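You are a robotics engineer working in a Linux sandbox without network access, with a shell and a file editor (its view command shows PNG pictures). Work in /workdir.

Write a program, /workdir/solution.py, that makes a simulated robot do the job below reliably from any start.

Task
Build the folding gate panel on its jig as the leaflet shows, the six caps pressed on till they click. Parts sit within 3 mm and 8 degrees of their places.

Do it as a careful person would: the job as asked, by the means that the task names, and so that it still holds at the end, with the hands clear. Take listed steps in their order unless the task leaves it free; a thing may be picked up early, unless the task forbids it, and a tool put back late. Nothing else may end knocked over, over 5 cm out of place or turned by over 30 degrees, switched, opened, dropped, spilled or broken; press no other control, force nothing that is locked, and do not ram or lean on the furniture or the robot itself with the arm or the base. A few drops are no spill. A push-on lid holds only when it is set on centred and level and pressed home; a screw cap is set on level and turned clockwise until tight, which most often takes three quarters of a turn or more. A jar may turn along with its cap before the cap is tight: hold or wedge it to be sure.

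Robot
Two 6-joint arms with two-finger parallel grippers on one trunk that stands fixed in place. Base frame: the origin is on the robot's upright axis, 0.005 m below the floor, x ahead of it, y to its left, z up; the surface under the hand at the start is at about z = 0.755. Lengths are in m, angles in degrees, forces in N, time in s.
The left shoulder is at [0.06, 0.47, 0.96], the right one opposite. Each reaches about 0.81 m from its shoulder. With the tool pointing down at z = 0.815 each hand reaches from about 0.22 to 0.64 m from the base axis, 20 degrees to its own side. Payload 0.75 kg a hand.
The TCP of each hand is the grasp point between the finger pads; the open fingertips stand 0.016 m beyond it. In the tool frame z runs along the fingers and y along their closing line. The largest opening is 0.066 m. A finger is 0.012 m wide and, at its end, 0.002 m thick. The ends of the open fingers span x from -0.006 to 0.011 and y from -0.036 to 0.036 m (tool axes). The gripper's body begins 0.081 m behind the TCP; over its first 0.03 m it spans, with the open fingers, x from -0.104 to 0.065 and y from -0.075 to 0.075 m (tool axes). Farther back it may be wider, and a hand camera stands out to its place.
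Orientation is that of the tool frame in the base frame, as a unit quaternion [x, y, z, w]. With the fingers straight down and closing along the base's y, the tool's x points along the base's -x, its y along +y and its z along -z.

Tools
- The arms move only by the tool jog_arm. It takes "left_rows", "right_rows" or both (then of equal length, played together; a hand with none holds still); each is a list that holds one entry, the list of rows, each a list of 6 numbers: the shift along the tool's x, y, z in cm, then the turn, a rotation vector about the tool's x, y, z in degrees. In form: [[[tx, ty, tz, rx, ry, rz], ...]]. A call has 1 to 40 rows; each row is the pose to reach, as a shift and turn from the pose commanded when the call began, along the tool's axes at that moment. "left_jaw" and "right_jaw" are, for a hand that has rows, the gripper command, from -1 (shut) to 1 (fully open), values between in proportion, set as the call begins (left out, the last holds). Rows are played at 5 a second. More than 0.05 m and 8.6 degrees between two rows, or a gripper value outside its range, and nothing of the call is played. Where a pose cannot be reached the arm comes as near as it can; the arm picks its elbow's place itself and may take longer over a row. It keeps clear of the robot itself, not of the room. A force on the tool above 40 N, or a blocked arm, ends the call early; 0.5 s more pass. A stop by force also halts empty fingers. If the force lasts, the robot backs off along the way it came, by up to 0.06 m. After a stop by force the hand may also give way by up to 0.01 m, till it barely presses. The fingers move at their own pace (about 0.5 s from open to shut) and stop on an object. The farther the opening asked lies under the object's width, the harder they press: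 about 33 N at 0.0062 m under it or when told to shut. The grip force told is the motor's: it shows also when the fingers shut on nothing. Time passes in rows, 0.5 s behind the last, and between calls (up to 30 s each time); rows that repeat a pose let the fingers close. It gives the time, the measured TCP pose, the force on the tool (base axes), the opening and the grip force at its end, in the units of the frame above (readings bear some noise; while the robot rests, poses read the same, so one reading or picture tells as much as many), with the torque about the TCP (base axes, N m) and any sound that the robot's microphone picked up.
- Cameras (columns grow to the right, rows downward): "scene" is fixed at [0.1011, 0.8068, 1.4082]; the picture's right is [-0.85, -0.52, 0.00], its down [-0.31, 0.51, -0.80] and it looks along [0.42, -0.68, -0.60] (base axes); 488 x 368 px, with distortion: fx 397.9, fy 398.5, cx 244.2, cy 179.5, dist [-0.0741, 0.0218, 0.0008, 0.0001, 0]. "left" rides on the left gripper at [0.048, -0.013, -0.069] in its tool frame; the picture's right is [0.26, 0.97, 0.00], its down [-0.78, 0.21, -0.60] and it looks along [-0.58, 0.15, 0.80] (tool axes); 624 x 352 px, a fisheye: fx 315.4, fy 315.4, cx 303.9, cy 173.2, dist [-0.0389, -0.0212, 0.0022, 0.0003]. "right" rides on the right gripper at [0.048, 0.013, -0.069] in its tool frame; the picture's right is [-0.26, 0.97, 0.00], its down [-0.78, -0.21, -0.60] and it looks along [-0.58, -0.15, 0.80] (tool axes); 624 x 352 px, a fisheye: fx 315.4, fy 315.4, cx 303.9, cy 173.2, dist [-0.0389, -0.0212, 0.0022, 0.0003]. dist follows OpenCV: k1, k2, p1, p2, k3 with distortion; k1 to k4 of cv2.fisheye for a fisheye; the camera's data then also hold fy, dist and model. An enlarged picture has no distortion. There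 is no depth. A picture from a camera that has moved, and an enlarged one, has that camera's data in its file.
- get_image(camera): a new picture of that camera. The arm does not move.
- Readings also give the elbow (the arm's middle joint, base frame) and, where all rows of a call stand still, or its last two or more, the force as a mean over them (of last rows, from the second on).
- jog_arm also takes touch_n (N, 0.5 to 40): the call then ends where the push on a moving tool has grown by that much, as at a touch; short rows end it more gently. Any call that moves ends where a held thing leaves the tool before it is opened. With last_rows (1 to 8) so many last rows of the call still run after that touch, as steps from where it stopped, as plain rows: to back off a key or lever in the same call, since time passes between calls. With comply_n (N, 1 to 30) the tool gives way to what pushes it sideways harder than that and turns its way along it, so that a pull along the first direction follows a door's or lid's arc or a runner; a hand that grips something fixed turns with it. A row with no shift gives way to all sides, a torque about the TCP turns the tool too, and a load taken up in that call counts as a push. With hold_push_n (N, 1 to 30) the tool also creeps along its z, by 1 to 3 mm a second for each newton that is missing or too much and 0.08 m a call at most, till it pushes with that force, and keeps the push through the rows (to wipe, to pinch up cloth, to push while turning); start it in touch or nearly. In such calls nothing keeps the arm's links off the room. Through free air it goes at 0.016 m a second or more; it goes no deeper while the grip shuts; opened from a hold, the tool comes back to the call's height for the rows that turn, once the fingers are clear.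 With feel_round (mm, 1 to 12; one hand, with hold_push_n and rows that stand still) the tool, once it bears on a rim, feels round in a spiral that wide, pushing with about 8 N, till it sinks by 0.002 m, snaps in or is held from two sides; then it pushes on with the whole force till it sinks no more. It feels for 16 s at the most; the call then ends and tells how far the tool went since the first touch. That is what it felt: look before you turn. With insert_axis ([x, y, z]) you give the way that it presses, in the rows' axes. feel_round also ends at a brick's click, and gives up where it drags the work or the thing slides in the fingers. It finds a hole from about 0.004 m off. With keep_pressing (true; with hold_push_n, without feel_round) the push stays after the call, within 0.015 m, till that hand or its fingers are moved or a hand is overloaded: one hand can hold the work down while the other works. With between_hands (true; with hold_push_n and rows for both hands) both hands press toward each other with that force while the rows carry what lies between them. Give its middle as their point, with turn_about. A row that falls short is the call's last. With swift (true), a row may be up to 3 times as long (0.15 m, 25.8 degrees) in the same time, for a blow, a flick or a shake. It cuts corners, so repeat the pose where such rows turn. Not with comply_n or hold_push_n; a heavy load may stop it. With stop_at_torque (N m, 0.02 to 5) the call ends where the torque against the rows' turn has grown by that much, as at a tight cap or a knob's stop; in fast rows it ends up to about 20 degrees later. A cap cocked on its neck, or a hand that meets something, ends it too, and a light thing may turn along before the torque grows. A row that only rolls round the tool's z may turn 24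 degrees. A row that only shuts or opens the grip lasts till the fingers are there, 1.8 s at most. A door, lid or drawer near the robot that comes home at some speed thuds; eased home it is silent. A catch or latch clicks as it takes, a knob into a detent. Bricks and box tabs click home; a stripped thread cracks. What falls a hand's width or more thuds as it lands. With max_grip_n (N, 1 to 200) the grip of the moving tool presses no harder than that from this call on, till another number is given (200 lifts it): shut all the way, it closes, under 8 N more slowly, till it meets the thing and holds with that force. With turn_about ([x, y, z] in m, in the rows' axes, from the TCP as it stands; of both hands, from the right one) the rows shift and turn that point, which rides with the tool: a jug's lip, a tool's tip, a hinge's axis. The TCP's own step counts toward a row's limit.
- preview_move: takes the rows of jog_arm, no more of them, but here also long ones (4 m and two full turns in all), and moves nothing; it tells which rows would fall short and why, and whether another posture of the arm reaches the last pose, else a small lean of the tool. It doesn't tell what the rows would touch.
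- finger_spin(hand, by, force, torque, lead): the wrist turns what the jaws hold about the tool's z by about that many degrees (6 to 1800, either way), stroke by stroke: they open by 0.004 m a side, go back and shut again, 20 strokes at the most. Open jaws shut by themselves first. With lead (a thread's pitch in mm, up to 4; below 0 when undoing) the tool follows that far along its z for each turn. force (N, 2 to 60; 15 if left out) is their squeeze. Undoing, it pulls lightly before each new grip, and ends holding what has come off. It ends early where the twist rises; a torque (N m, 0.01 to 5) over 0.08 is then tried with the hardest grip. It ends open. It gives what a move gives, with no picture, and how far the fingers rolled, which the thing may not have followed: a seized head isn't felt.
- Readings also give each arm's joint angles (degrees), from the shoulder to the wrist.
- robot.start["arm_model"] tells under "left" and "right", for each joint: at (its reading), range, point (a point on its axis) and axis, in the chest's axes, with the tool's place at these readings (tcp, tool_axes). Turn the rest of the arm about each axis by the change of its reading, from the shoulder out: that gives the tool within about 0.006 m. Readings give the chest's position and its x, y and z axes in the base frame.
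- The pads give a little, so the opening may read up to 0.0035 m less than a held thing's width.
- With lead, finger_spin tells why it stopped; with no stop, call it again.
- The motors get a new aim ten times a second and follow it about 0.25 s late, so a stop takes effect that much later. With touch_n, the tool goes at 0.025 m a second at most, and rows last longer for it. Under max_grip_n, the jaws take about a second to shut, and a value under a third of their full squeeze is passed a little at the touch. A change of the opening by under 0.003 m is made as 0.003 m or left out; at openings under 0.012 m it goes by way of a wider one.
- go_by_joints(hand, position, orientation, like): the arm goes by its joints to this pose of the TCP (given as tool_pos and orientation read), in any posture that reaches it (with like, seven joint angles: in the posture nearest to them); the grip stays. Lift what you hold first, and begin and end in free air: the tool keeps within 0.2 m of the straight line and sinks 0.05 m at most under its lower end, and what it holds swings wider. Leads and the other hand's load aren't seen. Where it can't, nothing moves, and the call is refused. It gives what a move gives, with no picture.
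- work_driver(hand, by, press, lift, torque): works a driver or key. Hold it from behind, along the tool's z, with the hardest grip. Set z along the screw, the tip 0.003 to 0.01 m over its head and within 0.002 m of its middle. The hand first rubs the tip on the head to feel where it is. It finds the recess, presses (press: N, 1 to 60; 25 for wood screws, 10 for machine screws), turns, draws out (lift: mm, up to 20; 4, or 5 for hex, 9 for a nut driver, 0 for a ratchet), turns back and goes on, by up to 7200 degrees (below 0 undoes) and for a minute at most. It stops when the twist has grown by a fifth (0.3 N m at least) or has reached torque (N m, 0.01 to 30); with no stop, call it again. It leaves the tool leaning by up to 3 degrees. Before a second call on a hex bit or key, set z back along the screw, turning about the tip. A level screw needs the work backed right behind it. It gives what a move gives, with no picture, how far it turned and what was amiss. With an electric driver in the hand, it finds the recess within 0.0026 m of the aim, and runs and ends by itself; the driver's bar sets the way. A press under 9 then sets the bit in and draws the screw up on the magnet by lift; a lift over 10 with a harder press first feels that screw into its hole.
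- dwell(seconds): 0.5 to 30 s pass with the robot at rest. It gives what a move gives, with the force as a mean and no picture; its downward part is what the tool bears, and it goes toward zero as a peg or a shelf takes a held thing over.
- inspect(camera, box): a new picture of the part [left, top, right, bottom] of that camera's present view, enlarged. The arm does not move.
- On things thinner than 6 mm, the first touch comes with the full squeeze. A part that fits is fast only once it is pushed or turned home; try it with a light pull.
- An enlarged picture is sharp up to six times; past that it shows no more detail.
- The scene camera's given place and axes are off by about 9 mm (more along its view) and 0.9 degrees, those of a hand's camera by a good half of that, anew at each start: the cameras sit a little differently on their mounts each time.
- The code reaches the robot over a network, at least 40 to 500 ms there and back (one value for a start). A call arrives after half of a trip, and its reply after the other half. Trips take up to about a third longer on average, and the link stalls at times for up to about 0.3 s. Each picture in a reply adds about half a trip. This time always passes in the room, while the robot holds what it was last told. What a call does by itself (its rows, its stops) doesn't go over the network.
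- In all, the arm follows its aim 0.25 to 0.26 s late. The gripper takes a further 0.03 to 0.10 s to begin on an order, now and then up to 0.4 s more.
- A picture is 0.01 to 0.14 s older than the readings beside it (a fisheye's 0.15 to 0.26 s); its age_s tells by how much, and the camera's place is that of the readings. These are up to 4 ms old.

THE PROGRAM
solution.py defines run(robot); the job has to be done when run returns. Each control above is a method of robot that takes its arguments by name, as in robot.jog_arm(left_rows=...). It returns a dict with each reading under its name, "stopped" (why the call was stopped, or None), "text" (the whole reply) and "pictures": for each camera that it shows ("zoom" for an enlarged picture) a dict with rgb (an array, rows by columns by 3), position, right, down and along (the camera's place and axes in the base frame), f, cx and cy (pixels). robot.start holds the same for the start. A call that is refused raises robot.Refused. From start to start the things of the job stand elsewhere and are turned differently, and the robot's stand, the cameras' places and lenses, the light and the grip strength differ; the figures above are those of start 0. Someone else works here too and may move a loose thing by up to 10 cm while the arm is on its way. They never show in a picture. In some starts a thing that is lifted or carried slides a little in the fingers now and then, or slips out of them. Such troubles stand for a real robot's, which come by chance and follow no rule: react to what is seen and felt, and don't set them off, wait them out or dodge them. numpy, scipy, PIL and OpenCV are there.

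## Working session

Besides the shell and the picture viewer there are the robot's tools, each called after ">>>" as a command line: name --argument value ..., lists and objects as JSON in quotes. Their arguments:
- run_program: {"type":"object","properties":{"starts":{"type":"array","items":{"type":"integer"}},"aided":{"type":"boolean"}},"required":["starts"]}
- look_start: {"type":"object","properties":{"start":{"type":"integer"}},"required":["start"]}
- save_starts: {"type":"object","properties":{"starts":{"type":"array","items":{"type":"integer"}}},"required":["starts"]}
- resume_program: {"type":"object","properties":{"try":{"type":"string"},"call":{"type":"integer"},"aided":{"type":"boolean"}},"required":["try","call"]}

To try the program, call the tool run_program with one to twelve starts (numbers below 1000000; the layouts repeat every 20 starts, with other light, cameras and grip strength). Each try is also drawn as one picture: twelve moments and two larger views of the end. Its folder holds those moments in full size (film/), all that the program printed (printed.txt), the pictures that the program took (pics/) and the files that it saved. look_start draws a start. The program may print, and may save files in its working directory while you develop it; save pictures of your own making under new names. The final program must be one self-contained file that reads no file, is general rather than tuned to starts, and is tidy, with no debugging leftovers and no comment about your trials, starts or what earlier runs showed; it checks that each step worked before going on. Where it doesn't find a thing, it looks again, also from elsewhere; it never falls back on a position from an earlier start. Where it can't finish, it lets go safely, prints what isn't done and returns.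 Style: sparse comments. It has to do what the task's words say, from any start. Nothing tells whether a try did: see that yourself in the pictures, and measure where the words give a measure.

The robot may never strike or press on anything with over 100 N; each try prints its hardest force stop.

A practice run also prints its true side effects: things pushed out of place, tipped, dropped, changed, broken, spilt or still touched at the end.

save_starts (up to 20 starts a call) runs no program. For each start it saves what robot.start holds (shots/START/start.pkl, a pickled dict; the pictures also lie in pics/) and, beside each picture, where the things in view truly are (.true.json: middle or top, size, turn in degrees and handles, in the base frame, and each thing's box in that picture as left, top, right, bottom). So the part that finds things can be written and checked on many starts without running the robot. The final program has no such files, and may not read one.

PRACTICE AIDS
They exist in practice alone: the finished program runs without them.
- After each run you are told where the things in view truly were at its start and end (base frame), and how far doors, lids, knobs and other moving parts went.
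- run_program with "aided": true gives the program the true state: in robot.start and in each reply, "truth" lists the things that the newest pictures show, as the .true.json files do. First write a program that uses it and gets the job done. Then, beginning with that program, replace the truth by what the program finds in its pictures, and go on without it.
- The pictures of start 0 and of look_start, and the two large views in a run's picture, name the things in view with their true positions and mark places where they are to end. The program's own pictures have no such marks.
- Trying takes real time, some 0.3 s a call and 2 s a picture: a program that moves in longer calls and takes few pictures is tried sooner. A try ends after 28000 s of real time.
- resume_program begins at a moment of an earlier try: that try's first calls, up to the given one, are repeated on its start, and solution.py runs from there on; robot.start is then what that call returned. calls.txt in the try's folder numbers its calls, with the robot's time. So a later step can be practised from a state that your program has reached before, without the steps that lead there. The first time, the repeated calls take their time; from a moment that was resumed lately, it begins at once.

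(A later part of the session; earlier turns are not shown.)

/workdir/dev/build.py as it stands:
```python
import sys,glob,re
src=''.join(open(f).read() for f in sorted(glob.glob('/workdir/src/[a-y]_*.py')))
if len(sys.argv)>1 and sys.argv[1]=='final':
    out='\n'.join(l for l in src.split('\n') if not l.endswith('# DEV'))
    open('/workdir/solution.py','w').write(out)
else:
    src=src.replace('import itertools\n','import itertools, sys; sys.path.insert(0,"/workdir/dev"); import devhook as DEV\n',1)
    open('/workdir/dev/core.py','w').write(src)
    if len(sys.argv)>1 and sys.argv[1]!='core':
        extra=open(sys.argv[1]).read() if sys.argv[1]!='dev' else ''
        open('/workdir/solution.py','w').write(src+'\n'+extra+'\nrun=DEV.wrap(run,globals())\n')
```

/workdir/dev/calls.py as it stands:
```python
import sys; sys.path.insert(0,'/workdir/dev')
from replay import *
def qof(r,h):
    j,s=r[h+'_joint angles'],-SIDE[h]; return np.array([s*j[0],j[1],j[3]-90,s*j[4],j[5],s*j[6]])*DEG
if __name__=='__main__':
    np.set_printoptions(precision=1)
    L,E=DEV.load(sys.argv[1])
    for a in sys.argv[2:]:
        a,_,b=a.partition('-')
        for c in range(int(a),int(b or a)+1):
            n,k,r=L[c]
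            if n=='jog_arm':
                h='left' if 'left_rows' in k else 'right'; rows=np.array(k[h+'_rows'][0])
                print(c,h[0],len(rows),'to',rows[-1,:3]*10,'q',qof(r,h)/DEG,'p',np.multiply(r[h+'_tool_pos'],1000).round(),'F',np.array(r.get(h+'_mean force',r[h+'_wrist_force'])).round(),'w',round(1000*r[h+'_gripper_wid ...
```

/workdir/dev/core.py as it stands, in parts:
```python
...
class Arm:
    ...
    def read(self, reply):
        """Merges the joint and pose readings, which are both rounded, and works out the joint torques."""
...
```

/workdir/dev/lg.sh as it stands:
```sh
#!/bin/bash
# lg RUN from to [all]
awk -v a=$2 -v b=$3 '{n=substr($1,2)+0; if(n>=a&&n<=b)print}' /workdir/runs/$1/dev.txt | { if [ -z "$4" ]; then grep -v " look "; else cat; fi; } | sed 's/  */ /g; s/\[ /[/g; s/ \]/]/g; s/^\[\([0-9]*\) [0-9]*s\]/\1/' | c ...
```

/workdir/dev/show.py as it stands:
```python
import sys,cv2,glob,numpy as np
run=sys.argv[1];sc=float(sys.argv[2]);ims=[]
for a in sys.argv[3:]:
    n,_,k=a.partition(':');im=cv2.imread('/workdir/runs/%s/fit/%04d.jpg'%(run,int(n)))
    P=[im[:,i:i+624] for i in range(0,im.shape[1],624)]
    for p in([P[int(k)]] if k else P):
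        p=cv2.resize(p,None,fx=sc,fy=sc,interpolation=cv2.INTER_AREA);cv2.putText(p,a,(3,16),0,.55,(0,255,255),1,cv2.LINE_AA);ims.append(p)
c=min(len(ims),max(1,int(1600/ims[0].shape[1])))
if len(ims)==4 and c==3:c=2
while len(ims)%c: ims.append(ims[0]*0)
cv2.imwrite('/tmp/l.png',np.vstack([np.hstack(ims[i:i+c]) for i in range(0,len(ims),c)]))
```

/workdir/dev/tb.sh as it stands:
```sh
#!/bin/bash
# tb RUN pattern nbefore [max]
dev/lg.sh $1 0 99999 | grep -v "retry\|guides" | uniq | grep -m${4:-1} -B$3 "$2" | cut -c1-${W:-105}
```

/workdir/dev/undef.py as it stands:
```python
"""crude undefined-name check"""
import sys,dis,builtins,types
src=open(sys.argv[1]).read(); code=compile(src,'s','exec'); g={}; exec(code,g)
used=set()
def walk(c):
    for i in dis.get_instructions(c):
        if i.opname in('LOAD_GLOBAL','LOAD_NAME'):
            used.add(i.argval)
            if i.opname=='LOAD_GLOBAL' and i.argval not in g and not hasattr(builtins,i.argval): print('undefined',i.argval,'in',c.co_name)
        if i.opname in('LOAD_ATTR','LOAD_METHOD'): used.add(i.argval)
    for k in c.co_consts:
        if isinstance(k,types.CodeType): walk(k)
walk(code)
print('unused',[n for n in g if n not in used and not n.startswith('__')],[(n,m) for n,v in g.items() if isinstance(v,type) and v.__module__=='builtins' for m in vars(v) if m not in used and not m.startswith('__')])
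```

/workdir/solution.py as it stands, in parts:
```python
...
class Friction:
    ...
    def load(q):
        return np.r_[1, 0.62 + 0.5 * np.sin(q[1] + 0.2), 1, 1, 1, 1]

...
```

>>> run_program --starts '[3,20,22,24,25,35,37,9]' --aided true

```text
start 3: the program ran to its end; ended at 529 s after 345 calls; force stops 0; side effects: none; picture: runs/030_start3/film.png
truly, at the start (base frame, m): gate jig middle [0.533, 0.007, 0.753], turned -84.0 degrees; gate post middle [0.475, 0.312, 0.769], turned -102.0 degrees; gate post middle [0.485, 0.359, 0.769], turned -102.0 degrees; gate post middle [0.495, 0.406, 0.769], turned -102.0 degrees; riveted slat middle [0.538, -0.243, 0.768], turned -84.0 degrees; plain slat middle [0.534, -0.202, 0.765], turned -84.0 degrees; riveted slat middle [0.546, -0.324, 0.768], turned -84.0 degrees; plain slat middle [0.542, -0.284, 0.765], turned -84.0 degrees; brass spacer middle [0.375, 0.271, 0.764], turned -102.0 degrees; brass spacer middle [0.434, 0.259, 0.764], turned -102.0 degrees; brass spacer middle [0.493, 0.247, 0.764], turned -102.0 degrees; brass spacer middle [0.551, 0.235, 0.764], turned -102.0 degrees; press cap middle [0.408, -0.349, 0.749], turned -27.0 degrees; press cap middle [0.437, -0.385, 0.76], turned 80.0 degrees; press cap middle [0.543, -0.357, 0.76], turned 113.0 degrees; press cap middle [0.578, -0.361, 0.76], turned -170.0 degrees
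truly, at the end (base frame, m): gate jig middle [0.533, 0.007, 0.753], turned -84.0 degrees; gate post middle [0.533, 0.007, 0.772], turned -84.0 degrees; gate post middle [0.546, -0.117, 0.772], turned -84.0 degrees; gate post middle [0.521, 0.131, 0.772], turned 96.0 degrees; riveted slat middle [0.538, -0.243, 0.768], turned -84.0 degrees; plain slat middle [0.534, -0.202, 0.765], turned -84.0 degrees; riveted slat middle [0.546, -0.324, 0.768], turned -84.0 degrees; plain slat middle [0.542, -0.284, 0.765], turned -84.0 degrees; brass spacer middle [0.375, 0.271, 0.764], turned -102.0 degrees; brass spacer middle [0.434, 0.259, 0.764], turned -102.0 degrees; brass spacer middle [0.493, 0.247, 0.764], turned -102.0 degrees; brass spacer middle [0.551, 0.235, 0.764], turned -102.0 degrees; press cap middle [0.408, -0.349, 0.749], turned -27.0 degrees; press cap middle [0.437, -0.385, 0.76], turned 80.0 degrees; press cap middle [0.543, -0.357, 0.76], turned 113.0 degrees; press cap middle [0.578, -0.361, 0.76], turned -170.0 degrees
Trying again: the post lies on its side.
real 638 s cpu 50 s

start 20: the program ran to its end; ended at 1589 s after 932 calls; force stops 1, the hardest at 40 N; side effects: none; picture: runs/030_start20/film.png
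truly, at the start (base frame, m): gate jig middle [0.495, 0.057, 0.766], turned 5.0 degrees; gate post middle [0.518, 0.382, 0.782], turned -62.0 degrees; gate post middle [0.495, 0.425, 0.782], turned -62.0 degrees; gate post middle [0.472, 0.467, 0.782], turned -62.0 degrees; riveted slat middle [0.558, -0.192, 0.782], turned -82.0 degrees; plain slat middle [0.553, -0.152, 0.779], turned -82.0 degrees; riveted slat middle [0.569, -0.273, 0.782], turned -82.0 degrees; plain slat middle [0.564, -0.233, 0.779], turned -82.0 degrees; brass spacer middle [0.467, 0.287, 0.778], turned -62.0 degrees; brass spacer middle [0.52, 0.315, 0.778], turned -62.0 degrees; brass spacer middle [0.573, 0.344, 0.778], turned -62.0 degrees; brass spacer middle [0.626, 0.372, 0.778], turned -62.0 degrees; press cap middle [0.463, -0.354, 0.774], turned 174.0 degrees; press cap middle [0.514, -0.337, 0.774], turned 8.0 degrees; press cap middle [0.548, -0.319, 0.774], turned 51.0 degrees; press cap middle [0.587, -0.315, 0.774], turned -26.0 degrees
truly, at the end (base frame, m): gate jig middle [0.495, 0.057, 0.766], turned 5.0 degrees; gate post middle [0.371, 0.045, 0.785], turned 5.0 degrees; gate post middle [0.495, 0.056, 0.785], turned 5.0 degrees; gate post middle [0.62, 0.068, 0.785], turned 5.0 degrees; riveted slat middle [0.557, 0.062, 0.789], turned -31.0 degrees; plain slat middle [0.557, 0.062, 0.79], turned -138.0 degrees; riveted slat middle [0.433, 0.051, 0.789], turned -31.0 degrees; plain slat middle [0.433, 0.051, 0.79], turned -139.0 degrees; brass spacer middle [0.627, -0.016, 0.786], turned 3.0 degrees; brass spacer middle [0.363, 0.13, 0.786], turned -63.0 degrees; brass spacer middle [0.611, 0.153, 0.79], turned -27.0 degrees; brass spacer middle [0.378, -0.039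, 0.79], turned -132.0 degrees; press cap middle [0.612, 0.153, 0.799], turned -107.0 degrees; press cap middle [0.487, 0.141, 0.799], turned 46.0 degrees; press cap middle [0.627, -0.017, 0.799], turned 71.0 degrees; press cap middle [0.363, 0.13, 0.799], turned -7.0 degrees
Trying again: stopped in row 5 (right hand): the force on the tool passed its limit at 40 N (the readings are from after the stop).
Trying again: the cap is not where it should be.
The panel is built and all six caps have clicked.
real 2399 s cpu 89 s

start 22: the program ran to its end; ended at 1757 s after 912 calls; force stops 0; side effects: none; picture: runs/030_start22/film.png
truly, at the start (base frame, m): gate jig middle [0.493, -0.083, 0.761], turned 168.0 degrees; gate post middle [0.536, 0.216, 0.777], turned -97.0 degrees; gate post middle [0.542, 0.263, 0.777], turned -97.0 degrees; gate post middle [0.548, 0.311, 0.777], turned -97.0 degrees; riveted slat middle [0.464, -0.348, 0.777], turned -105.0 degrees; plain slat middle [0.475, -0.309, 0.774], turned -105.0 degrees; riveted slat middle [0.442, -0.427, 0.777], turned -105.0 degrees; plain slat middle [0.453, -0.388, 0.774], turned -105.0 degrees; brass spacer middle [0.44, 0.167, 0.773], turned -97.0 degrees; brass spacer middle [0.499, 0.16, 0.773], turned -97.0 degrees; brass spacer middle [0.559, 0.152, 0.773], turned -97.0 degrees; brass spacer middle [0.618, 0.145, 0.773], turned -97.0 degrees; press cap middle [0.326, -0.453, 0.769], turned -15.0 degrees; press cap middle [0.367, -0.45, 0.769], turned -75.0 degrees; press cap middle [0.407, -0.475, 0.769], turned -15.0 degrees; press cap middle [0.448, -0.487, 0.769], turned -15.0 degrees
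truly, at the end (base frame, m): gate jig middle [0.494, -0.083, 0.761], turned 168.0 degrees; gate post middle [0.615, -0.11, 0.78], turned 168.0 degrees; gate post middle [0.494, -0.083, 0.78], turned 167.0 degrees; gate post middle [0.372, -0.056, 0.78], turned 168.0 degrees; riveted slat middle [0.433, -0.069, 0.784], turned 131.0 degrees; plain slat middle [0.433, -0.069, 0.785], turned -156.0 degrees; riveted slat middle [0.554, -0.096, 0.784], turned 131.0 degrees; plain slat middle [0.554, -0.096, 0.785], turned -156.0 degrees; brass spacer middle [0.634, -0.027, 0.785], turned -95.0 degrees; brass spacer middle [0.597, -0.193, 0.781], turned -139.0 degrees; brass spacer middle [0.354, -0.139, 0.785], turned -125.0 degrees; press cap middle [0.475, -0.166, 0.794], turned 74.0 degrees; press cap middle [0.597, -0.193, 0.794], turned -140.0 degrees; press cap middle [0.512, 0.0, 0.794], turned 94.0 degrees; press cap middle [0.39, 0.027, 0.794], turned 5.0 degrees; press cap middle [0.634, -0.027, 0.794], turned 107.0 degrees
Trying again: the post slipped out.
The panel is built and all six caps have clicked.
real 2581 s cpu 102 s

start 24: the program ran to its end; ended at 1416 s after 726 calls; force stops 0; side effects: none; picture: runs/030_start24/film.png
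truly, at the start (base frame, m): gate jig middle [0.449, -0.693, 0.77], turned 136.0 degrees; gate post middle [0.724, -0.542, 0.786], turned -162.0 degrees; gate post middle [0.77, -0.527, 0.786], turned -162.0 degrees; gate post middle [0.815, -0.512, 0.786], turned -162.0 degrees; riveted slat middle [0.268, -0.843, 0.786], turned -144.0 degrees; plain slat middle [0.301, -0.819, 0.783], turned -144.0 degrees; riveted slat middle [0.202, -0.891, 0.786], turned -144.0 degrees; plain slat middle [0.235, -0.867, 0.783], turned -144.0 degrees; brass spacer middle [0.639, -0.475, 0.782], turned -162.0 degrees; brass spacer middle [0.658, -0.532, 0.782], turned -162.0 degrees; brass spacer middle [0.676, -0.589, 0.782], turned -162.0 degrees; brass spacer middle [0.695, -0.646, 0.782], turned -162.0 degrees; press cap middle [0.091, -0.849, 0.778], turned 0.0 degrees; press cap middle [0.12, -0.873, 0.778], turned -54.0 degrees; press cap middle [0.129, -0.915, 0.778], turned -98.0 degrees; press cap middle [0.169, -0.941, 0.778], turned -54.0 degrees
truly, at the end (base frame, m): gate jig middle [0.449, -0.693, 0.77], turned 136.0 degrees; gate post middle [0.538, -0.781, 0.789], turned -44.0 degrees; gate post middle [0.449, -0.693, 0.789], turned -44.0 degrees; gate post middle [0.359, -0.606, 0.789], turned -44.0 degrees; riveted slat middle [0.494, -0.737, 0.793], turned 99.0 degrees; plain slat middle [0.494, -0.736, 0.794], turned -8.0 degrees; riveted slat middle [0.404, -0.649, 0.793], turned -81.0 degrees; plain slat middle [0.404, -0.649, 0.794], turned 172.0 degrees; brass spacer middle [0.598, -0.72, 0.794], turned -158.0 degrees; brass spacer middle [0.3, -0.667, 0.794], turned 108.0 degrees; press cap middle [0.39, -0.754, 0.803], turned -10.0 degrees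; press cap middle [0.597, -0.72, 0.803], turned 35.0 degrees; press cap middle [0.509, -0.632, 0.803], turned -78.0 degrees; press cap middle [0.479, -0.842, 0.803], turned 7.0 degrees; press cap middle [0.419, -0.545, 0.803], turned 23.0 degrees; press cap middle [0.3, -0.667, 0.803], turned -35.0 degrees
Trying again: the post slipped out.
The panel is built and all six caps have clicked.
real 1935 s cpu 78 s

start 25: the program ran to its end; ended at 918 s after 485 calls; force stops 0; side effects: none; picture: runs/030_start25/film.png
truly, at the start (base frame, m): gate jig middle [0.602, -0.58, 0.77], turned -65.0 degrees; gate post middle [0.815, -0.37, 0.786], turned -132.0 degrees; gate post middle [0.846, -0.334, 0.786], turned -132.0 degrees; gate post middle [0.878, -0.299, 0.786], turned -132.0 degrees; riveted slat middle [0.434, -0.763, 0.786], turned -133.0 degrees; plain slat middle [0.462, -0.733, 0.783], turned -133.0 degrees; riveted slat middle [0.378, -0.824, 0.786], turned -133.0 degrees; plain slat middle [0.406, -0.793, 0.783], turned -133.0 degrees; brass spacer middle [0.707, -0.355, 0.782], turned -132.0 degrees; brass spacer middle [0.752, -0.395, 0.782], turned -132.0 degrees; brass spacer middle [0.797, -0.435, 0.782], turned -132.0 degrees; brass spacer middle [0.842, -0.475, 0.782], turned -132.0 degrees; press cap middle [0.262, -0.809, 0.778], turned 18.0 degrees; press cap middle [0.294, -0.822, 0.778], turned -43.0 degrees; press cap middle [0.244, -0.764, 0.767], turned 93.0 degrees; press cap middle [0.356, -0.879, 0.778], turned -43.0 degrees
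truly, at the end (base frame, m): gate jig middle [0.602, -0.58, 0.77], turned -65.0 degrees; gate post middle [0.655, -0.693, 0.789], turned 115.0 degrees; gate post middle [0.601, -0.579, 0.789], turned -65.0 degrees; gate post middle [0.549, -0.467, 0.789], turned -65.0 degrees; riveted slat middle [0.575, -0.523, 0.793], turned 79.0 degrees; plain slat middle [0.575, -0.523, 0.794], turned 151.0 degrees; riveted slat middle [0.628, -0.636, 0.793], turned 79.0 degrees; plain slat middle [0.629, -0.636, 0.794], turned 152.0 degrees; brass spacer middle [0.625, -0.43, 0.79], turned -162.0 degrees; brass spacer middle [0.796, -0.435, 0.782], turned -132.0 degrees; brass spacer middle [0.841, -0.475, 0.782], turned -132.0 degrees; press cap middle [0.262, -0.809, 0.778], turned 18.0 degrees; press cap middle [0.294, -0.822, 0.778], turned -43.0 degrees; press cap middle [0.244, -0.764, 0.767], turned 93.0 degrees; press cap middle [0.356, -0.879, 0.778], turned -43.0 degrees; press cap middle [0.394, -0.913, 0.778], turned 86.0 degrees
Trying again: no arm can bring a spacer to its place.
Giving up: a spacer could not be fitted.
Not fitted: 2 x spacer, 6 x cap
real 1215 s cpu 47 s

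start 35: the program ran to its end; ended at 2481 s after 1201 calls; force stops 0; side effects: none; picture: runs/030_start35/film.png
truly, at the start (base frame, m): gate jig middle [0.516, -0.039, 0.752], turned 14.0 degrees; gate post middle [0.573, 0.286, 0.768], turned -77.0 degrees; gate post middle [0.562, 0.333, 0.768], turned -77.0 degrees; gate post middle [0.551, 0.38, 0.768], turned -77.0 degrees; riveted slat middle [0.527, -0.273, 0.768], turned -89.0 degrees; plain slat middle [0.526, -0.232, 0.765], turned -89.0 degrees; riveted slat middle [0.528, -0.355, 0.768], turned -89.0 degrees; plain slat middle [0.527, -0.314, 0.765], turned -89.0 degrees; brass spacer middle [0.499, 0.207, 0.764], turned -77.0 degrees; brass spacer middle [0.557, 0.221, 0.764], turned -77.0 degrees; brass spacer middle [0.616, 0.235, 0.764], turned -77.0 degrees; brass spacer middle [0.674, 0.248, 0.764], turned -77.0 degrees; press cap middle [0.389, -0.282, 0.749], turned 64.0 degrees; press cap middle [0.465, -0.388, 0.76], turned 4.0 degrees; press cap middle [0.5, -0.429, 0.76], turned 123.0 degrees; press cap middle [0.55, -0.41, 0.76], turned 1.0 degrees
truly, at the end (base frame, m): gate jig middle [0.516, -0.039, 0.752], turned 14.0 degrees; gate post middle [0.637, -0.008, 0.771], turned -166.0 degrees; gate post middle [0.516, -0.039, 0.771], turned -166.0 degrees; gate post middle [0.395, -0.07, 0.771], turned -166.0 degrees; riveted slat middle [0.577, -0.023, 0.775], turned -22.0 degrees; plain slat middle [0.576, -0.023, 0.776], turned -130.0 degrees; riveted slat middle [0.455, -0.054, 0.775], turned 158.0 degrees; plain slat middle [0.455, -0.054, 0.776], turned 51.0 degrees; brass spacer middle [0.416, -0.152, 0.776], turned -37.0 degrees; brass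 spacer middle [0.374, 0.013, 0.772], turned -88.0 degrees; press cap middle [0.374, 0.013, 0.785], turned 3.0 degrees; press cap middle [0.616, 0.075, 0.785], turned 13.0 degrees; press cap middle [0.495, 0.044, 0.785], turned 110.0 degrees; press cap middle [0.537, -0.121, 0.785], turned 41.0 degrees; press cap middle [0.658, -0.09, 0.785], turned 111.0 degrees; press cap middle [0.416, -0.152, 0.785], turned 38.0 degrees
Trying again: the fingers do not get round the spacer.
The panel is built and all six caps have clicked.
real 3264 s cpu 74 s

start 37: the program ran to its end; ended at 1659 s after 969 calls; force stops 0; side effects: none; picture: runs/030_start37/film.png
truly, at the start (base frame, m): gate jig middle [0.476, -0.079, 0.752], turned -93.0 degrees; gate post middle [0.483, 0.208, 0.768], turned -81.0 degrees; gate post middle [0.476, 0.255, 0.768], turned -81.0 degrees; gate post middle [0.469, 0.303, 0.768], turned -81.0 degrees; riveted slat middle [0.444, -0.327, 0.767], turned -93.0 degrees; plain slat middle [0.446, -0.286, 0.764], turned -93.0 degrees; riveted slat middle [0.44, -0.409, 0.767], turned -93.0 degrees; plain slat middle [0.442, -0.368, 0.764], turned -93.0 degrees; brass spacer middle [0.403, 0.135, 0.763], turned -81.0 degrees; brass spacer middle [0.463, 0.144, 0.763], turned -81.0 degrees; brass spacer middle [0.522, 0.153, 0.763], turned -81.0 degrees; brass spacer middle [0.581, 0.162, 0.763], turned -81.0 degrees; press cap middle [0.359, -0.437, 0.759], turned -16.0 degrees; press cap middle [0.387, -0.479, 0.759], turned 98.0 degrees; press cap middle [0.507, -0.489, 0.759], turned -162.0 degrees; press cap middle [0.304, -0.456, 0.749], turned 86.0 degrees
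truly, at the end (base frame, m): gate jig middle [0.476, -0.079, 0.752], turned -93.0 degrees; gate post middle [0.476, -0.079, 0.771], turned 87.0 degrees; gate post middle [0.481, 0.045, 0.771], turned 87.0 degrees; gate post middle [0.471, -0.204, 0.771], turned -93.0 degrees; riveted slat middle [0.473, -0.141, 0.774], turned 51.0 degrees; plain slat middle [0.474, -0.141, 0.775], turned 124.0 degrees; riveted slat middle [0.479, -0.017, 0.774], turned -129.0 degrees; plain slat middle [0.479, -0.017, 0.775], turned 123.0 degrees; brass spacer middle [0.386, -0.2, 0.771], turned -46.0 degrees; brass spacer middle [0.566, 0.041, 0.771], turned -59.0 degrees; brass spacer middle [0.555, -0.207, 0.775], turned -163.0 degrees; press cap middle [0.566, 0.041, 0.784], turned -69.0 degrees; press cap middle [0.555, -0.208, 0.784], turned -113.0 degrees; press cap middle [0.386, -0.2, 0.784], turned -17.0 degrees; press cap middle [0.396, 0.049, 0.784], turned -29.0 degrees; gate slat board middle [0.442, -0.378, 0.752], turned -93.0 degrees
Trying again: the post slipped out.
Trying again: the post is not where it should be.
Trying again: the cap lies another way round.
The panel is built and all six caps have clicked.
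real 2258 s cpu 137 s

start 9: the program ran to its end; ended at 1476 s after 822 calls; force stops 0; side effects: none; picture: runs/030_start9/film.png
truly, at the start (base frame, m): gate jig middle [0.448, -0.036, 0.756], turned -91.0 degrees; gate post middle [0.398, 0.268, 0.772], turned -103.0 degrees; gate post middle [0.409, 0.315, 0.772], turned -103.0 degrees; gate post middle [0.419, 0.362, 0.772], turned -103.0 degrees; riveted slat middle [0.423, -0.285, 0.772], turned -91.0 degrees; plain slat middle [0.424, -0.244, 0.769], turned -91.0 degrees; riveted slat middle [0.421, -0.367, 0.772], turned -91.0 degrees; plain slat middle [0.422, -0.326, 0.769], turned -91.0 degrees; brass spacer middle [0.298, 0.229, 0.768], turned -103.0 degrees; brass spacer middle [0.356, 0.216, 0.768], turned -103.0 degrees; brass spacer middle [0.415, 0.203, 0.768], turned -103.0 degrees; brass spacer middle [0.473, 0.19, 0.768], turned -103.0 degrees; press cap middle [0.315, -0.421, 0.764], turned -1.0 degrees; press cap middle [0.287, -0.275, 0.753], turned -99.0 degrees; press cap middle [0.399, -0.422, 0.764], turned -1.0 degrees; press cap middle [0.441, -0.423, 0.764], turned -1.0 degrees
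truly, at the end (base frame, m): gate jig middle [0.448, -0.036, 0.756], turned -91.0 degrees; gate post middle [0.45, 0.089, 0.775], turned 89.0 degrees; gate post middle [0.448, -0.036, 0.775], turned 89.0 degrees; gate post middle [0.446, -0.161, 0.775], turned -91.0 degrees; riveted slat middle [0.448, -0.098, 0.779], turned 53.0 degrees; plain slat middle [0.447, -0.098, 0.78], turned 125.0 degrees; riveted slat middle [0.45, 0.027, 0.779], turned -128.0 degrees; plain slat middle [0.449, 0.027, 0.78], turned 125.0 degrees; brass spacer middle [0.366, 0.091, 0.78], turned -102.0 degrees; brass spacer middle [0.361, -0.159, 0.776], turned -36.0 degrees; brass spacer middle [0.535, 0.087, 0.776], turned -51.0 degrees; brass spacer middle [0.531, -0.162, 0.78], turned -159.0 degrees; press cap middle [0.535, 0.087, 0.789], turned -100.0 degrees; press cap middle [0.361, -0.159, 0.789], turned -119.0 degrees; press cap middle [0.365, 0.091, 0.789], turned -31.0 degrees; press cap middle [0.533, -0.038, 0.789], turned 108.0 degrees
The panel is built and all six caps have clicked.
real 2275 s cpu 81 s
```

```bash
cd /workdir
python dev/build.py final && cp solution.py /tmp/final_030.py && python dev/undef.py solution.py; python - <<'E'
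import json,glob,numpy as np,pickle,os
sh=np.array([[60,470],[60,-470.]])
rows=[]
for d in glob.glob('shots/*'):
    s=int(os.path.basename(d))
    things={}
    for f in glob.glob(d+'/pics/*.true.json')+glob.glob(d+'/*.true.json'):
        j=json.load(open(f)); j=j if isinstance(j,list) else j.get('things',j)
        for t in j:
            p=t.get('middle') or t.get('top')
            things[(t['name'],tuple(np.round(p,3)))]=t
    r={}
    for (n,p),t in things.items():
        r.setdefault(n.split()[-1],[]).append(np.linalg.norm(np.array(p[:2])*1000-sh,axis=1).min())
    rows.append((max(r.get('spacer',[0])),s,len(r.get('spacer',[])),max(r.get('post',[0])),max(r.get('cap',[0])),max(r.get('slat',[0])),r.get('jig',[0])[0]))
for r in sorted(rows)[::-1][:14]: print(np.round(r).astype(int))
print(len(rows),[r[1] for r in rows if r[2]<4])
st=pickle.load(open('shots/25/start.pkl','rb')); print([j['range'] for j in st['arm_model']['right']['joints']] if 'joints' in st['arm_model']['right'] else st['arm_model']['right'])
E
```

```text
unused ['run'] []Traceback (most recent call last):
  File "<stdin>", line 11, in <module>
    return _wrapfunc(a, 'round', decimals=decimals, out=out)
    return _wrapit(obj, method, *args, **kwds)
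    result = getattr(arr, method)(*args, **kwds)
TypeError: unsupported operand type(s) for *: 'NoneType' and 'float'
```

```bash
cd /workdir && dev/tb.sh 030_start20 TROUBLE 28 2; echo; dev/tb.sh 030_start35 TROUBLE 8 1
```

```text
678 DOWN 1.0 [1.03 -0.4 2.54] push 1.09
679 DOWN 1.0 [2.13 -0.63 2.02] push 3.59
680 SOUND heard snap
680 PRESS [-1.1 0.19 -1.25] [-0.69 1.08 9.82]
684 DONE cap ((0, 1),)
684 PLAN cap right tilt 45 off 1 cost 8.38 
689 part 0.99 0.96/96 w 49.8 [0.17 -0.14 0. 0. 0. 0.]
692 part 0.86 0.79/140 w 27.7 [-0.45 -0.02 0. 0. 0. 0.]
695 TAKE miss [-0.18 -0. 0.17] push 0.05 lift 0.0
699 load 0.92 0.90/86 w 14.4 [0.05 -0.08 -0.03 3.04 0.33 -0.15]
703 load 0.87 0.77/91 w 14.4 [0.19 0.06 0.38 -0.02 -0.08 0.01]
706 load 0.91 0.81/94 w 14.4 [-0.5 0.09 0.37 -0.74 0. 0.01]
711 SETTLED [0.28 0.08 -0.3] play 0.00
712 DOWN 7.5 [-0.02 -0.15 -0.95] push 0.05
713 DOWN 2.5 [0.57 0.37 -0.03] push 0.47
715 load 0.82 0.60/94 w 14.4 [-0.46 0.4 0.02 0.34 -0. -0.01]
715 SEEN [0.79 0.99 -6.51]
716 DOWN 1.0 [0.98 0.96 1.41] push -2.18
717 DOWN 1.0 [1.04 0.82 1.18] push -2.67
718 PRESS [-0.57 -0.22 0.03] [-9.16 -8.52 5.99]
719 PRESS [-1.03 -0.58 -0.44] [1.24 1.83 11.97]
720 PRESS [-1.45 -0.88 -0.51] [2.88 2.59 15.86]
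721 PRESS [-1.74 -1.49 -1.02] [9.61 8.2 19.14]
722 PRESS [-1.78 -1.76 -1.76] [8.08 7.35 22.4]
723 PRESS [-1.69 -1.78 -2.33] [1.4 1.47 25.83]
724 PRESS [-1.67 -1.61 -2.63] [-9.4 -9.55 30.17]
725 PRESS [-2.07 -1.9 -2.63] [4.02 2.15 34.68]
726 STOPPED stopped in row 5 (right hand): the force on the tool passed its limit at 40 N (the readings a
727 TROUBLE stopped in row 5 (right hand): the force on the tool passed its limit at 40 N (the readings a
--
807 PRESS [-0.91 -0.86 -1.74] [14.97 9.18 17.04]
811 DONE cap ((1, -1),)
811 PLAN cap right tilt 35 off 4 cost 6.37 
814 part 0.98 0.94/92 w 49.8 [-0.56 0.13 0. 0. 0. 0.]
817 part 0.95 0.89/142 w 27.7 [0.18 0.08 0. 0. 0. 0.]
818 TAKE miss [0.3 -0.26 -0.12] push -0.32 lift 0.0
822 load 1.00 0.99/113 w 14.4 [-0.17 0.06 0.18 -0.15 0.12 0.01]
826 load 0.91 0.88/112 w 14.4 [0.08 -0.05 0.22 -0.04 -0.01 0.]
829 load 0.91 0.83/111 w 14.4 [-0.06 0.07 -0.02 0.12 0.01 -0.]
832 SETTLED [0.33 0.35 -0.55] play 0.02
833 DOWN 7.5 [0.64 0.52 1.29] push -0.21
834 DOWN 2.5 [0.66 0.78 0.48] push 0.26
836 load 0.87 0.77/118 w 14.4 [-0.05 0.17 -0.05 0.57 0.01 -0.01]
836 SEEN [0.74 0.8 -6.16]
837 DOWN 1.0 [1.09 0.87 1.73] push -0.46
838 DOWN 1.0 [1.22 0.49 0.62] push -3.17
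839 PRESS [-0.08 -0.37 -0.48] [2.11 2.79 5.38]
840 PRESS [-0.33 -0.48 -0.41] [8.59 14.23 9.13]
841 PRESS [-0.11 -0.11 -0.72] [2.11 3.42 11.48]
842 PRESS [0.11 -0.22 -0.74] [-0.17 0.45 14.84]
843 PRESS [-0.07 -0.61 -2.] [-1.89 -2.21 17.88]
844 SOUND heard snap
844 PRESS [-0.26 -0.85 -3.83] [1.89 3.81 22.13]
848 DONE cap ((-1, 1),)
848 PLAN cap right tilt 27 off 3 cost 6.11 
851 jig 0.47 0.38 -> 0.69 0.66 [1.14 -4.96 -1.08]
851 part 1.00 0.98/95 w 50.5 [-0.98 0.74 0. 0. 0. 0.]
854 part 0.00 0.02/136 w 28.5 [0. 0. 0. 0. 0. 0.]
854 TROUBLE the cap is not where it should be

170 DOWN 2.6 [-0.23 -0.28 0.34] push 0.16
175 part 1.00 0.98/81 w 49.8 [-0.24 0.59 0. 0. 0. -0.]
175 PLAN spacer right tilt 40 off 3 cost 2.42 
180 part 1.00 0.97/69 w 50.1 [-0.17 -0.12 0. 0. 0. -0.]
183 part 0.88 0.73/89 w 27.9 [-0.35 -0.08 0. 0. 0. -0.]
187 TAKE miss [2.85 2.21 7.49] push 6.75 lift 3.67
194 TAKE miss [-2.2 5.18 5.83] push 7.04 lift 3.67
199 TAKE miss [2.8 2.27 6.84] push 4.05 lift 3.67
199 TROUBLE the fingers do not get round the spacer
```

```bash
cd /workdir && python - <<'E'
import json,glob,numpy as np,pickle,os
sh=np.array([[60,470],[60,-470.]])
rows=[]
for d in glob.glob('shots/*'):
    s=int(os.path.basename(d))
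    things={}
    for f in glob.glob(d+'/pics/*.true.json')+glob.glob(d+'/*.true.json'):
        j=json.load(open(f)); j=j if isinstance(j,list) else j.get('things',j)
        for t in j:
            p=t.get('middle') or t.get('top')
            if p: things[(t['name'],tuple(np.round(p,3)))]=t
    r={}
    for (n,p),t in things.items():
        r.setdefault(n.split()[-1],[]).append(np.linalg.norm(np.array(p[:2])*1000-sh,axis=1).min())
    rows.append((max(r.get('spacer',[0])),s,len(r.get('spacer',[])),max(r.get('post',[0])),max(r.get('cap',[0])),max(r.get('slat',[0])),r.get('jig',[0])[0]))
for r in sorted(rows)[::-1][:14]: print(np.round(r).astype(int))
print(len(rows),[r[1] for r in rows if r[2]<4])
st=pickle.load(open('shots/25/start.pkl','rb')); m=st['arm_model']['right']; print(str(m)[:100]); print([j['range'] for j in m['joints']])
E
python dev/calls.py 030_start35 176-200 | cut -c1-170; grep -c . runs/030_start35/calls.txt; grep "PLAN" runs/030_start35/dev.txt | cut -c1-110; python dev/show.py 030_start35 0.8 183
```

```text
[   0 5019    0    0    0    0    0]
[   0 5018    0    0    0    0    0]
[   0 5017    0    0    0    0    0]
[   0 5016    0    0    0    0    0]
[   0 5015    0    0    0    0    0]
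[   0 5014    0    0    0    0    0]
[   0 5013    0    0    0    0    0]
[   0 5012    0    0    0    0    0]
[   0 5011    0    0    0    0    0]
[   0 5010    0    0    0    0    0]
[   0 5009    0    0    0    0    0]
[   0 5008    0    0    0    0    0]
[   0 5007    0    0    0    0    0]
[   0 5006    0    0    0    0    0]
80 [3, 56, 5018, 54, 39, 5002, 23, 5014, 5008, 33, 8, 5001, 5015, 5009, 42, 5, 17, 35, 5012, 26, 27, 46, 21, 9, 5011, 48, 5006, 2, 57, 11, 25, 13, 6, 14, 5010, 19, 5005, 29, 30, 53, 5016, 49, 24, 5003, 55, 51, 5017, 5004, 36, 59, 5019, 52, 41, 7, 0, 5007, 31, 44, 22, 20, 5013, 10, 5000, 18, 15, 43, 32, 47, 58, 45, 37, 12, 16, 50, 4, 40, 38, 1, 28, 34]
{'at': [0.73, -21.24, 0.0, 121.48, -0.09, 80.64, 0.63], 'range': [[-175.0, 175.0], [-104.0, 70.0], [
176 l 7 to [ 14.6  -1.1 -31. ] q [ -44.4   42.4  -20.1  -22.1   50.7 -124.3] p [438.  18. 848.] F [ 1. -1. -7.] w 50 []
177 l 21 to [-285.   105.5 -389.5] q [  -7.4  -25.8   21.9    0.9   83.9 -124.6] p [ 315.  440. 1080.] F [ 7. -1.  4.] w 50 []
178 r 40 to [-316.9 -328.1  264.4] q [ 44.7  41.8 -11.7  42.7  35.6 106.6] p [432.   9. 838.] F [-7. -8.  3.] w 50 []
181 r 10 to [-44.1   0.6  44.7] q [ 44.2  48.9 -11.8  49.9  31.9  97.4] p [433.   5. 775.] F [-9. -9.  5.] w 28 []
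184 r 6 to [-9.3 -9.   7.9] q [ 44.4  49.3 -11.3  51.1  31.2  96. ] p [430.   6. 769.] F [2. 1. 6.] w 28 []
185 r 6 to [ 1.6  7.5 -0.2] q [ 44.3  49.8 -12.3  50.   31.8  97.3] p [432.   6. 768.] F [-8. -6.  8.] w 28 ['nudge']
186 r 6 to [-8.1 -2.6  2.9] q [ 44.1  49.7 -12.   51.7  31.4  96.1] p [434.   6. 770.] F [ 6.  7. 12.] w 28 ['nudge']
187 r 6 to [-5.7 -2.5  3. ] q [ 44.1  49.3 -11.3  53.3  30.7  94.2] p [434.   7. 772.] F [ 6.  6. 17.] w 28 ['nudge']
188 r 8 to [ 30.7   6.8 -28.2] q [ 43.9  47.9 -10.7  50.5  31.4  93.4] p [434.   2. 780.] F [11. 10. -9.] w 28 []
189 r 6 to [-11.4  -7.5  17.4] q [ 44.2  48.8 -11.2  49.7  31.7  97.6] p [431.   3. 772.] F [-8. -8.  5.] w 28 ['glide']
190 r 5 to [ 1.9  1.5 -1. ] q [ 44.2  49.  -11.6  49.5  31.8  97.9] p [432.   4. 773.] F [-10. -10.   4.] w 28 ['nudge']
191 r 5 to [-10.6  -3.8   7. ] q [ 44.5  49.3 -11.3  50.8  31.   96.8] p [430.   6. 769.] F [3. 2. 7.] w 28 []
192 r 5 to [0.5 5.3 0.3] q [ 44.5  49.8 -12.1  50.1  31.4  98. ] p [431.   7. 768.] F [-8. -6. 11.] w 28 ['nudge']
193 r 6 to [-7.9 -0.7  1.7] q [ 44.6  49.5 -11.6  52.   31.1  95.4] p [430.   8. 770.] F [ 2.  4. 12.] w 28 ['nudge']
194 r 6 to [-6.3  1.9  1.7] q [ 44.6  49.5 -11.5  53.   31.   94.4] p [430.  10. 770.] F [-2.  2. 18.] w 28 ['nudge']
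195 r 8 to [ 33.5  -1.8 -25.7] q [ 44.3  48.2 -10.9  49.8  31.8  94.3] p [431.   4. 777.] F [ 9.  9. -9.] w 28 []
196 r 8 to [-15.6   1.8  15.6] q [ 43.9  48.9 -10.9  52.4  31.1  90.8] p [434.   3. 773.] F [-6. -5.  8.] w 28 ['nudge']
197 r 6 to [ 6.3 -2.5 -0.3] q [ 44.1  48.9 -11.   51.6  31.1  92. ] p [433.   4. 772.] F [-9. -9.  4.] w 28 ['nudge']
198 r 5 to [-6.2 -4.   6.6] q [ 44.2  49.6 -11.9  50.4  31.3  95.9] p [434.   5. 769.] F [-8. -8.  8.] w 28 []
199 r 6 to [-8.7 -3.5  4.3] q [ 44.2  49.4 -11.5  52.6  30.7  94.2] p [434.   7. 772.] F [ 7.  6. 14.] w 28 ['nudge']
200 r 4 to [ 0. -0.  0.] q [ 44.2  49.4 -11.5  52.6  30.7  94.2] p [434.   7. 772.] F [ 7.  5. 15.] w 28 []
1201
[30 68s] PLAN post left tilt 45 off -57 cost 16.0 
[69 151s] PLAN post left tilt 40 off -9 cost 7.22 
[111 242s] PLAN post left tilt 27 off 3 cost 6.49 
[148 323s] PLAN spacer left tilt 27 off 3 cost 11.83 rest [-62.5   66.67  14.5   -0.  ]
[175 371s] PLAN spacer right tilt 40 off 3 cost 2.42 
[202 437s] PLAN spacer right tilt 40 off 3 cost 3.49 
[235 504s] PLAN spacer right tilt 40 off 3 cost 4.5 
[261 556s] PLAN spacer left tilt 27 off 3 cost 3.84 
[301 629s] PLAN spacer left tilt 27 off 3 cost 11.92 rest [-62.5   66.67  14.5   -0.  ]
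[328 677s] PLAN spacer right tilt 40 off 3 cost 2.5 
[357 743s] PLAN spacer right tilt 40 off 3 cost 3.5 
[383 796s] PLAN spacer right tilt 40 off 3 cost 4.49 
[414 860s] PLAN spacer right tilt 40 off 3 cost 5.48 
[436 905s] PLAN spacer right tilt 40 off 3 cost 6.49 
[472 980s] PLAN spacer right tilt 40 off 3 cost 7.5 
[493 1022s] PLAN spacer right tilt 40 off 3 cost 8.48 
[518 1075s] PLAN spacer right tilt 40 off 3 cost 9.48 
[547 1135s] PLAN spacer right tilt 40 off 3 cost 10.5 
[575 1192s] PLAN spacer right tilt 40 off 3 cost 11.49 
[601 1249s] PLAN spacer left tilt 35 off 4 cost 11.95 rest [-62.5   33.33  14.5   -0.  ]
[631 1305s] PLAN spacer right tilt 40 off 3 cost 2.48 
[675 1396s] PLAN riveted slat right tilt 45 off -9 cost 7.6 
[706 1458s] PLAN riveted slat right tilt 20 off 3 cost 6.82 
[740 1523s] PLAN plain slat right tilt 45 off -9 cost 12.89 rest [ 0.    0.   32.5   1.18]
[767 1585s] PLAN plain slat left tilt 40 off -21 cost 3.04 
[807 1668s] PLAN plain slat right tilt 27 off 27 cost 8.06 
[852 1760s] PLAN spacer right tilt 27 off 3 cost 10.84 
[904 1874s] PLAN spacer left tilt 35 off 4 cost 7.57 
[942 1938s] PLAN cap right tilt 27 off 3 cost 9.8 rest [-62.5   66.67  14.5   -0.  ]
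[973 2002s] PLAN cap left tilt 35 off 4 cost 0.76 
[1009 2079s] PLAN cap right tilt 40 off 3 cost 7.5 
[1049 2172s] PLAN cap right tilt 35 off 4 cost 6.34 
[1089 2254s] PLAN cap right tilt 27 off 3 cost 6.1 
[1129 2336s] PLAN cap right tilt 27 off 3 cost 6.1 
[1162 2403s] PLAN cap right tilt 27 off 3 cost 6.1 Traceback (most recent call last):
  File "<stdin>", line 18, in <module>
KeyError: 'joints'
```

```bash
cd /workdir && ls runs/030_start35/film; cat dev/replay.py; W=140 dev/lg.sh 030_start35 0 30 | grep -v retry | head; grep "TAKE miss" runs/030_start35/dev.txt | sed 's/  */ /g' | cut -c1-75 | awk 'NR>3 && NR<45' | paste - - ; python - <<'E'
import json,glob
f=glob.glob('shots/25/**/*.true.json',recursive=True);print(f);print(open(f[0]).read()[:400].replace('\n','').replace('  ',''))
import pickle
st=pickle.load(open('shots/25/start.pkl','rb'));print(st['arm_model']['right']['range'])
E
```

```text
00_0s.png
01_54s.png
02_110s.png
03_236s.png
04_375s.png
05_579s.png
06_796s.png
07_982s.png
08_1208s.png
09_1651s.png
10_2031s.png
11_2481s.png
import sys; sys.path.insert(0,'/workdir/dev')
from core import *
from plot import sheet,plots
class Run:
    def __init__(s,run):
        s.L,s.E=DEV.load(run); s.looks={c:k for c,n,k in s.E if n=='look'}
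    def views(s,c):
        k=s.looks[c]; cs=[]
        while s.L[c][0]=='inspect': cs.insert(0,c); c-=1
        return [View(DEV.picture(s.L[i]),k['white']) for i in cs[-2:]]
    def scene(s,c):
        k=s.looks[c]; B=[]
        for kind,pose,rides,e,m,d in k['bodies']:
            b=Body(kind,pose); b.rides=rides; b.edges=e; b.match=m; b.doubt=d; B.append(b)
        h=Body('hand',k['tool'],hand_solids(k['opening'])); h.rides=True
        return B+[h],k['tool']@k['mount']
def crop(e,px,half=30,size=300,dots=True):
    sc=size/(2*half); M=np.array([[sc,0,size/2-sc*px[0]],[0,sc,size/2-sc*px[1]]])
    im=cv2.warpAffine(e.view.image*1.25,M,(size,size),flags=cv2.INTER_CUBIC); im=(255*(np.clip(im,0,255)/255.)**.75).astype(np.uint8)
    if dots:
        for u,f in zip(e.pixels,e.found):
            p=M@np.r_[u,1]
            if (abs(p)<2000).all(): cv2.circle(im,tuple((p*16).astype(int)),22,(0,255,255) if f else (255,0,0),-1,cv2.LINE_AA,4)
    return im
def edges_at(B,cam,v):
    e=Edges(B,cam,v,1.2,None); e.linearise(B,cam,np.zeros((6,0))); e.choose(np.zeros(e.slopes.shape[1]),1.0); return e
def mock(R,c,before=None):
    k=R.looks[c]; job=Job.__new__(Job); B,cam=R.scene(before or c); job.bodies=[b.loosen(0) for b in B[:-1]]; job.jig=B[0]; job.misfits=0; job.steps=leaflet(); job.daring=0; job.leads=[]
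    a=Arm.__new__(Arm); a.hand=k['hand']; a.mount=k['mount']; a.opening=k['opening']; a.T=k['tool']; a.pose=lambda:a.T; V=R.views(c); a.views=lambda *b:V; a.q=k['q']; a.width=k['opening']; a.white=k['white']
    a.camera_doubt=lambda:np.diag(Calibration.NOISE)*.7
    def found_at(cam,t): a.T=cam@inv(a.mount)
    a.found_at=found_at; a.held=next((b for b in job.bodies if b.rides),None); a.hold=inv(a.T)@a.held.pose if a.held else np.eye(4); job.arms=[a]
    return job,a,V
def lines(run,pat):
    return [(int(l.split()[0][1:]),l) for l in open('/workdir/runs/%s/dev.txt'%run) if pat in l]
8 fingers 0.72 92 [4.92 0.17 2.83] [158. 157. 147.]
8 jig [(np.float64(0.9), 413), (np.float64(0.1), 408), (np.float64(0.29), 411), (np.float64(0.08), 493)]
20 fingers 0.99 94 [-2.25 -0.91 3.19] [176. 172. 160.]
20 jig [(np.float64(0.94), 435), (np.float64(0.24), 396), (np.float64(0.07), 402), (np.float64(0.09), 445)]
30 PLAN post left tilt 45 off -57 cost 16.0 
[157 342s] TAKE miss [ 0.23 -0.27 0.54] push 0.29 lift 0.0	[187 404s] TAKE miss [2.85 2.21 7.49] push 6.75 lift 3.67
[194 419s] TAKE miss [-2.2 5.18 5.83] push 7.04 lift 3.67	[199 430s] TAKE miss [2.8 2.27 6.84] push 4.05 lift 3.67
[212 454s] TAKE miss [1.44 3.46 9.84] push 6.84 lift 3.67	[219 469s] TAKE miss [3.07 3.15 9.54] push 8.31 lift 3.67
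[232 497s] TAKE miss [-3.36 3.46 3.1 ] push 4.55 lift 3.67	[244 518s] TAKE miss [-1.51 5.45 8.42] push 4.3 lift 3.67
[253 538s] TAKE miss [-0.57 4.6 7.01] push 7.06 lift 3.67	[258 549s] TAKE miss [3.24 3.7 7.72] push 4.33 lift 3.67
[277 591s] TAKE miss [ 0.97 0.25 -0.79] push 0.46 lift 3.68	[311 650s] TAKE miss [0.05 0.02 0.13] push -1.46 lift 0.0
[338 701s] TAKE miss [2.72 5.3 9.62] push 4.91 lift 3.67	[344 714s] TAKE miss [ 1.23 3.74 10.28] push 4.73 lift 3.67
[354 736s] TAKE miss [3.73 0.81 4.57] push 4.98 lift 3.67	[367 759s] TAKE miss [2.97 3.83 7.68] push 4.29 lift 3.67
[375 778s] TAKE miss [-0.74 2.94 5.37] push 6.04 lift 3.67	[380 789s] TAKE miss [3.11 3.51 7.13] push 5.05 lift 3.67
[393 812s] TAKE miss [1.4 1.28 6.31] push 6.62 lift 3.67	[398 824s] TAKE miss [3.37 3.4 8.74] push 6.17 lift 3.67
[411 853s] TAKE miss [4.8 0.84 9.11] push 7.47 lift 3.67	[423 874s] TAKE miss [2.54 2.1 8.94] push 6.51 lift 3.67
[429 888s] TAKE miss [1.77 0.94 6.11] push 5.35 lift 3.67	[433 898s] TAKE miss [ 7.41 0.74 10.61] push 6.07 lift 3.67
[445 920s] TAKE miss [-0.81 7.96 12.34] push 4.55 lift 3.67	[454 940s] TAKE miss [1.52 1.43 3.07] push 2.77 lift 3.67
[469 973s] TAKE miss [ 0.89 3.69 10.19] push 8.64 lift 3.67	[480 993s] TAKE miss [0.34 3.25 5.61] push 4.49 lift 3.67
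[485 1004s] TAKE miss [2.82 3.04 8.74] push 5.38 lift 3.67	[490 1016s] TAKE miss [5.93 1.13 8.18] push 4.7 lift 3.67
[503 1039s] TAKE miss [-0.45 5.01 6.97] push 5.34 lift 3.67	[510 1056s] TAKE miss [2.54 1.72 9.15] push 9.08 lift 3.67
[515 1068s] TAKE miss [1.48 2.64 8.19] push 6.04 lift 3.67	[528 1092s] TAKE miss [0.62 4.84 9.05] push 5.09 lift 3.67
[537 1112s] TAKE miss [3.93 0.03 7.15] push 7.2 lift 3.67	[544 1128s] TAKE miss [ 1.93 3.99 10.16] push 8.65 lift 3.67
[555 1147s] TAKE miss [2.4 3.7 7.92] push 5.05 lift 3.67	[564 1167s] TAKE miss [1.24 2.76 8.14] push 7.2 lift 3.67
[572 1185s] TAKE miss [3.31 1.12 8.89] push 6.29 lift 3.67	[585 1211s] TAKE miss [1.43 3.26 5.6 ] push 5.68 lift 3.67
[591 1225s] TAKE miss [ 2.97 4.89 13.64] push 9.54 lift 3.67	
['shots/25/pics/000_scene.true.json', 'shots/25/pics/000_right.true.json', 'shots/25/pics/000_left.true.json']
{"time_s": 0.0, "things": [{"name": "gate jig", "centre": [0.602, -0.58, 0.77], "size": [0.3, 0.25, 0.021], "yaw": -65.0, "tilt": 0, "foot_top_z": [0.76, 0.781], "box": [151, 125, 280, 255]}, {"name": "gate post", "centre": [0.815, -0.37, 0.786], "size": [0.016, 0.22, 0.031], "yaw": -132.0, "tilt": 0, "foot_top_z": [0.771, 0.802], "box": [98, 146, 111, 225]}, {"name": "gate post", "centre": [0.846
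[[-175.0, 175.0], [-104.0, 70.0], [0.0, 0.0], [2.0, 178.0], [-175.0, 175.0], [-105.0, 126.0], [-175.0, 175.0]]
```

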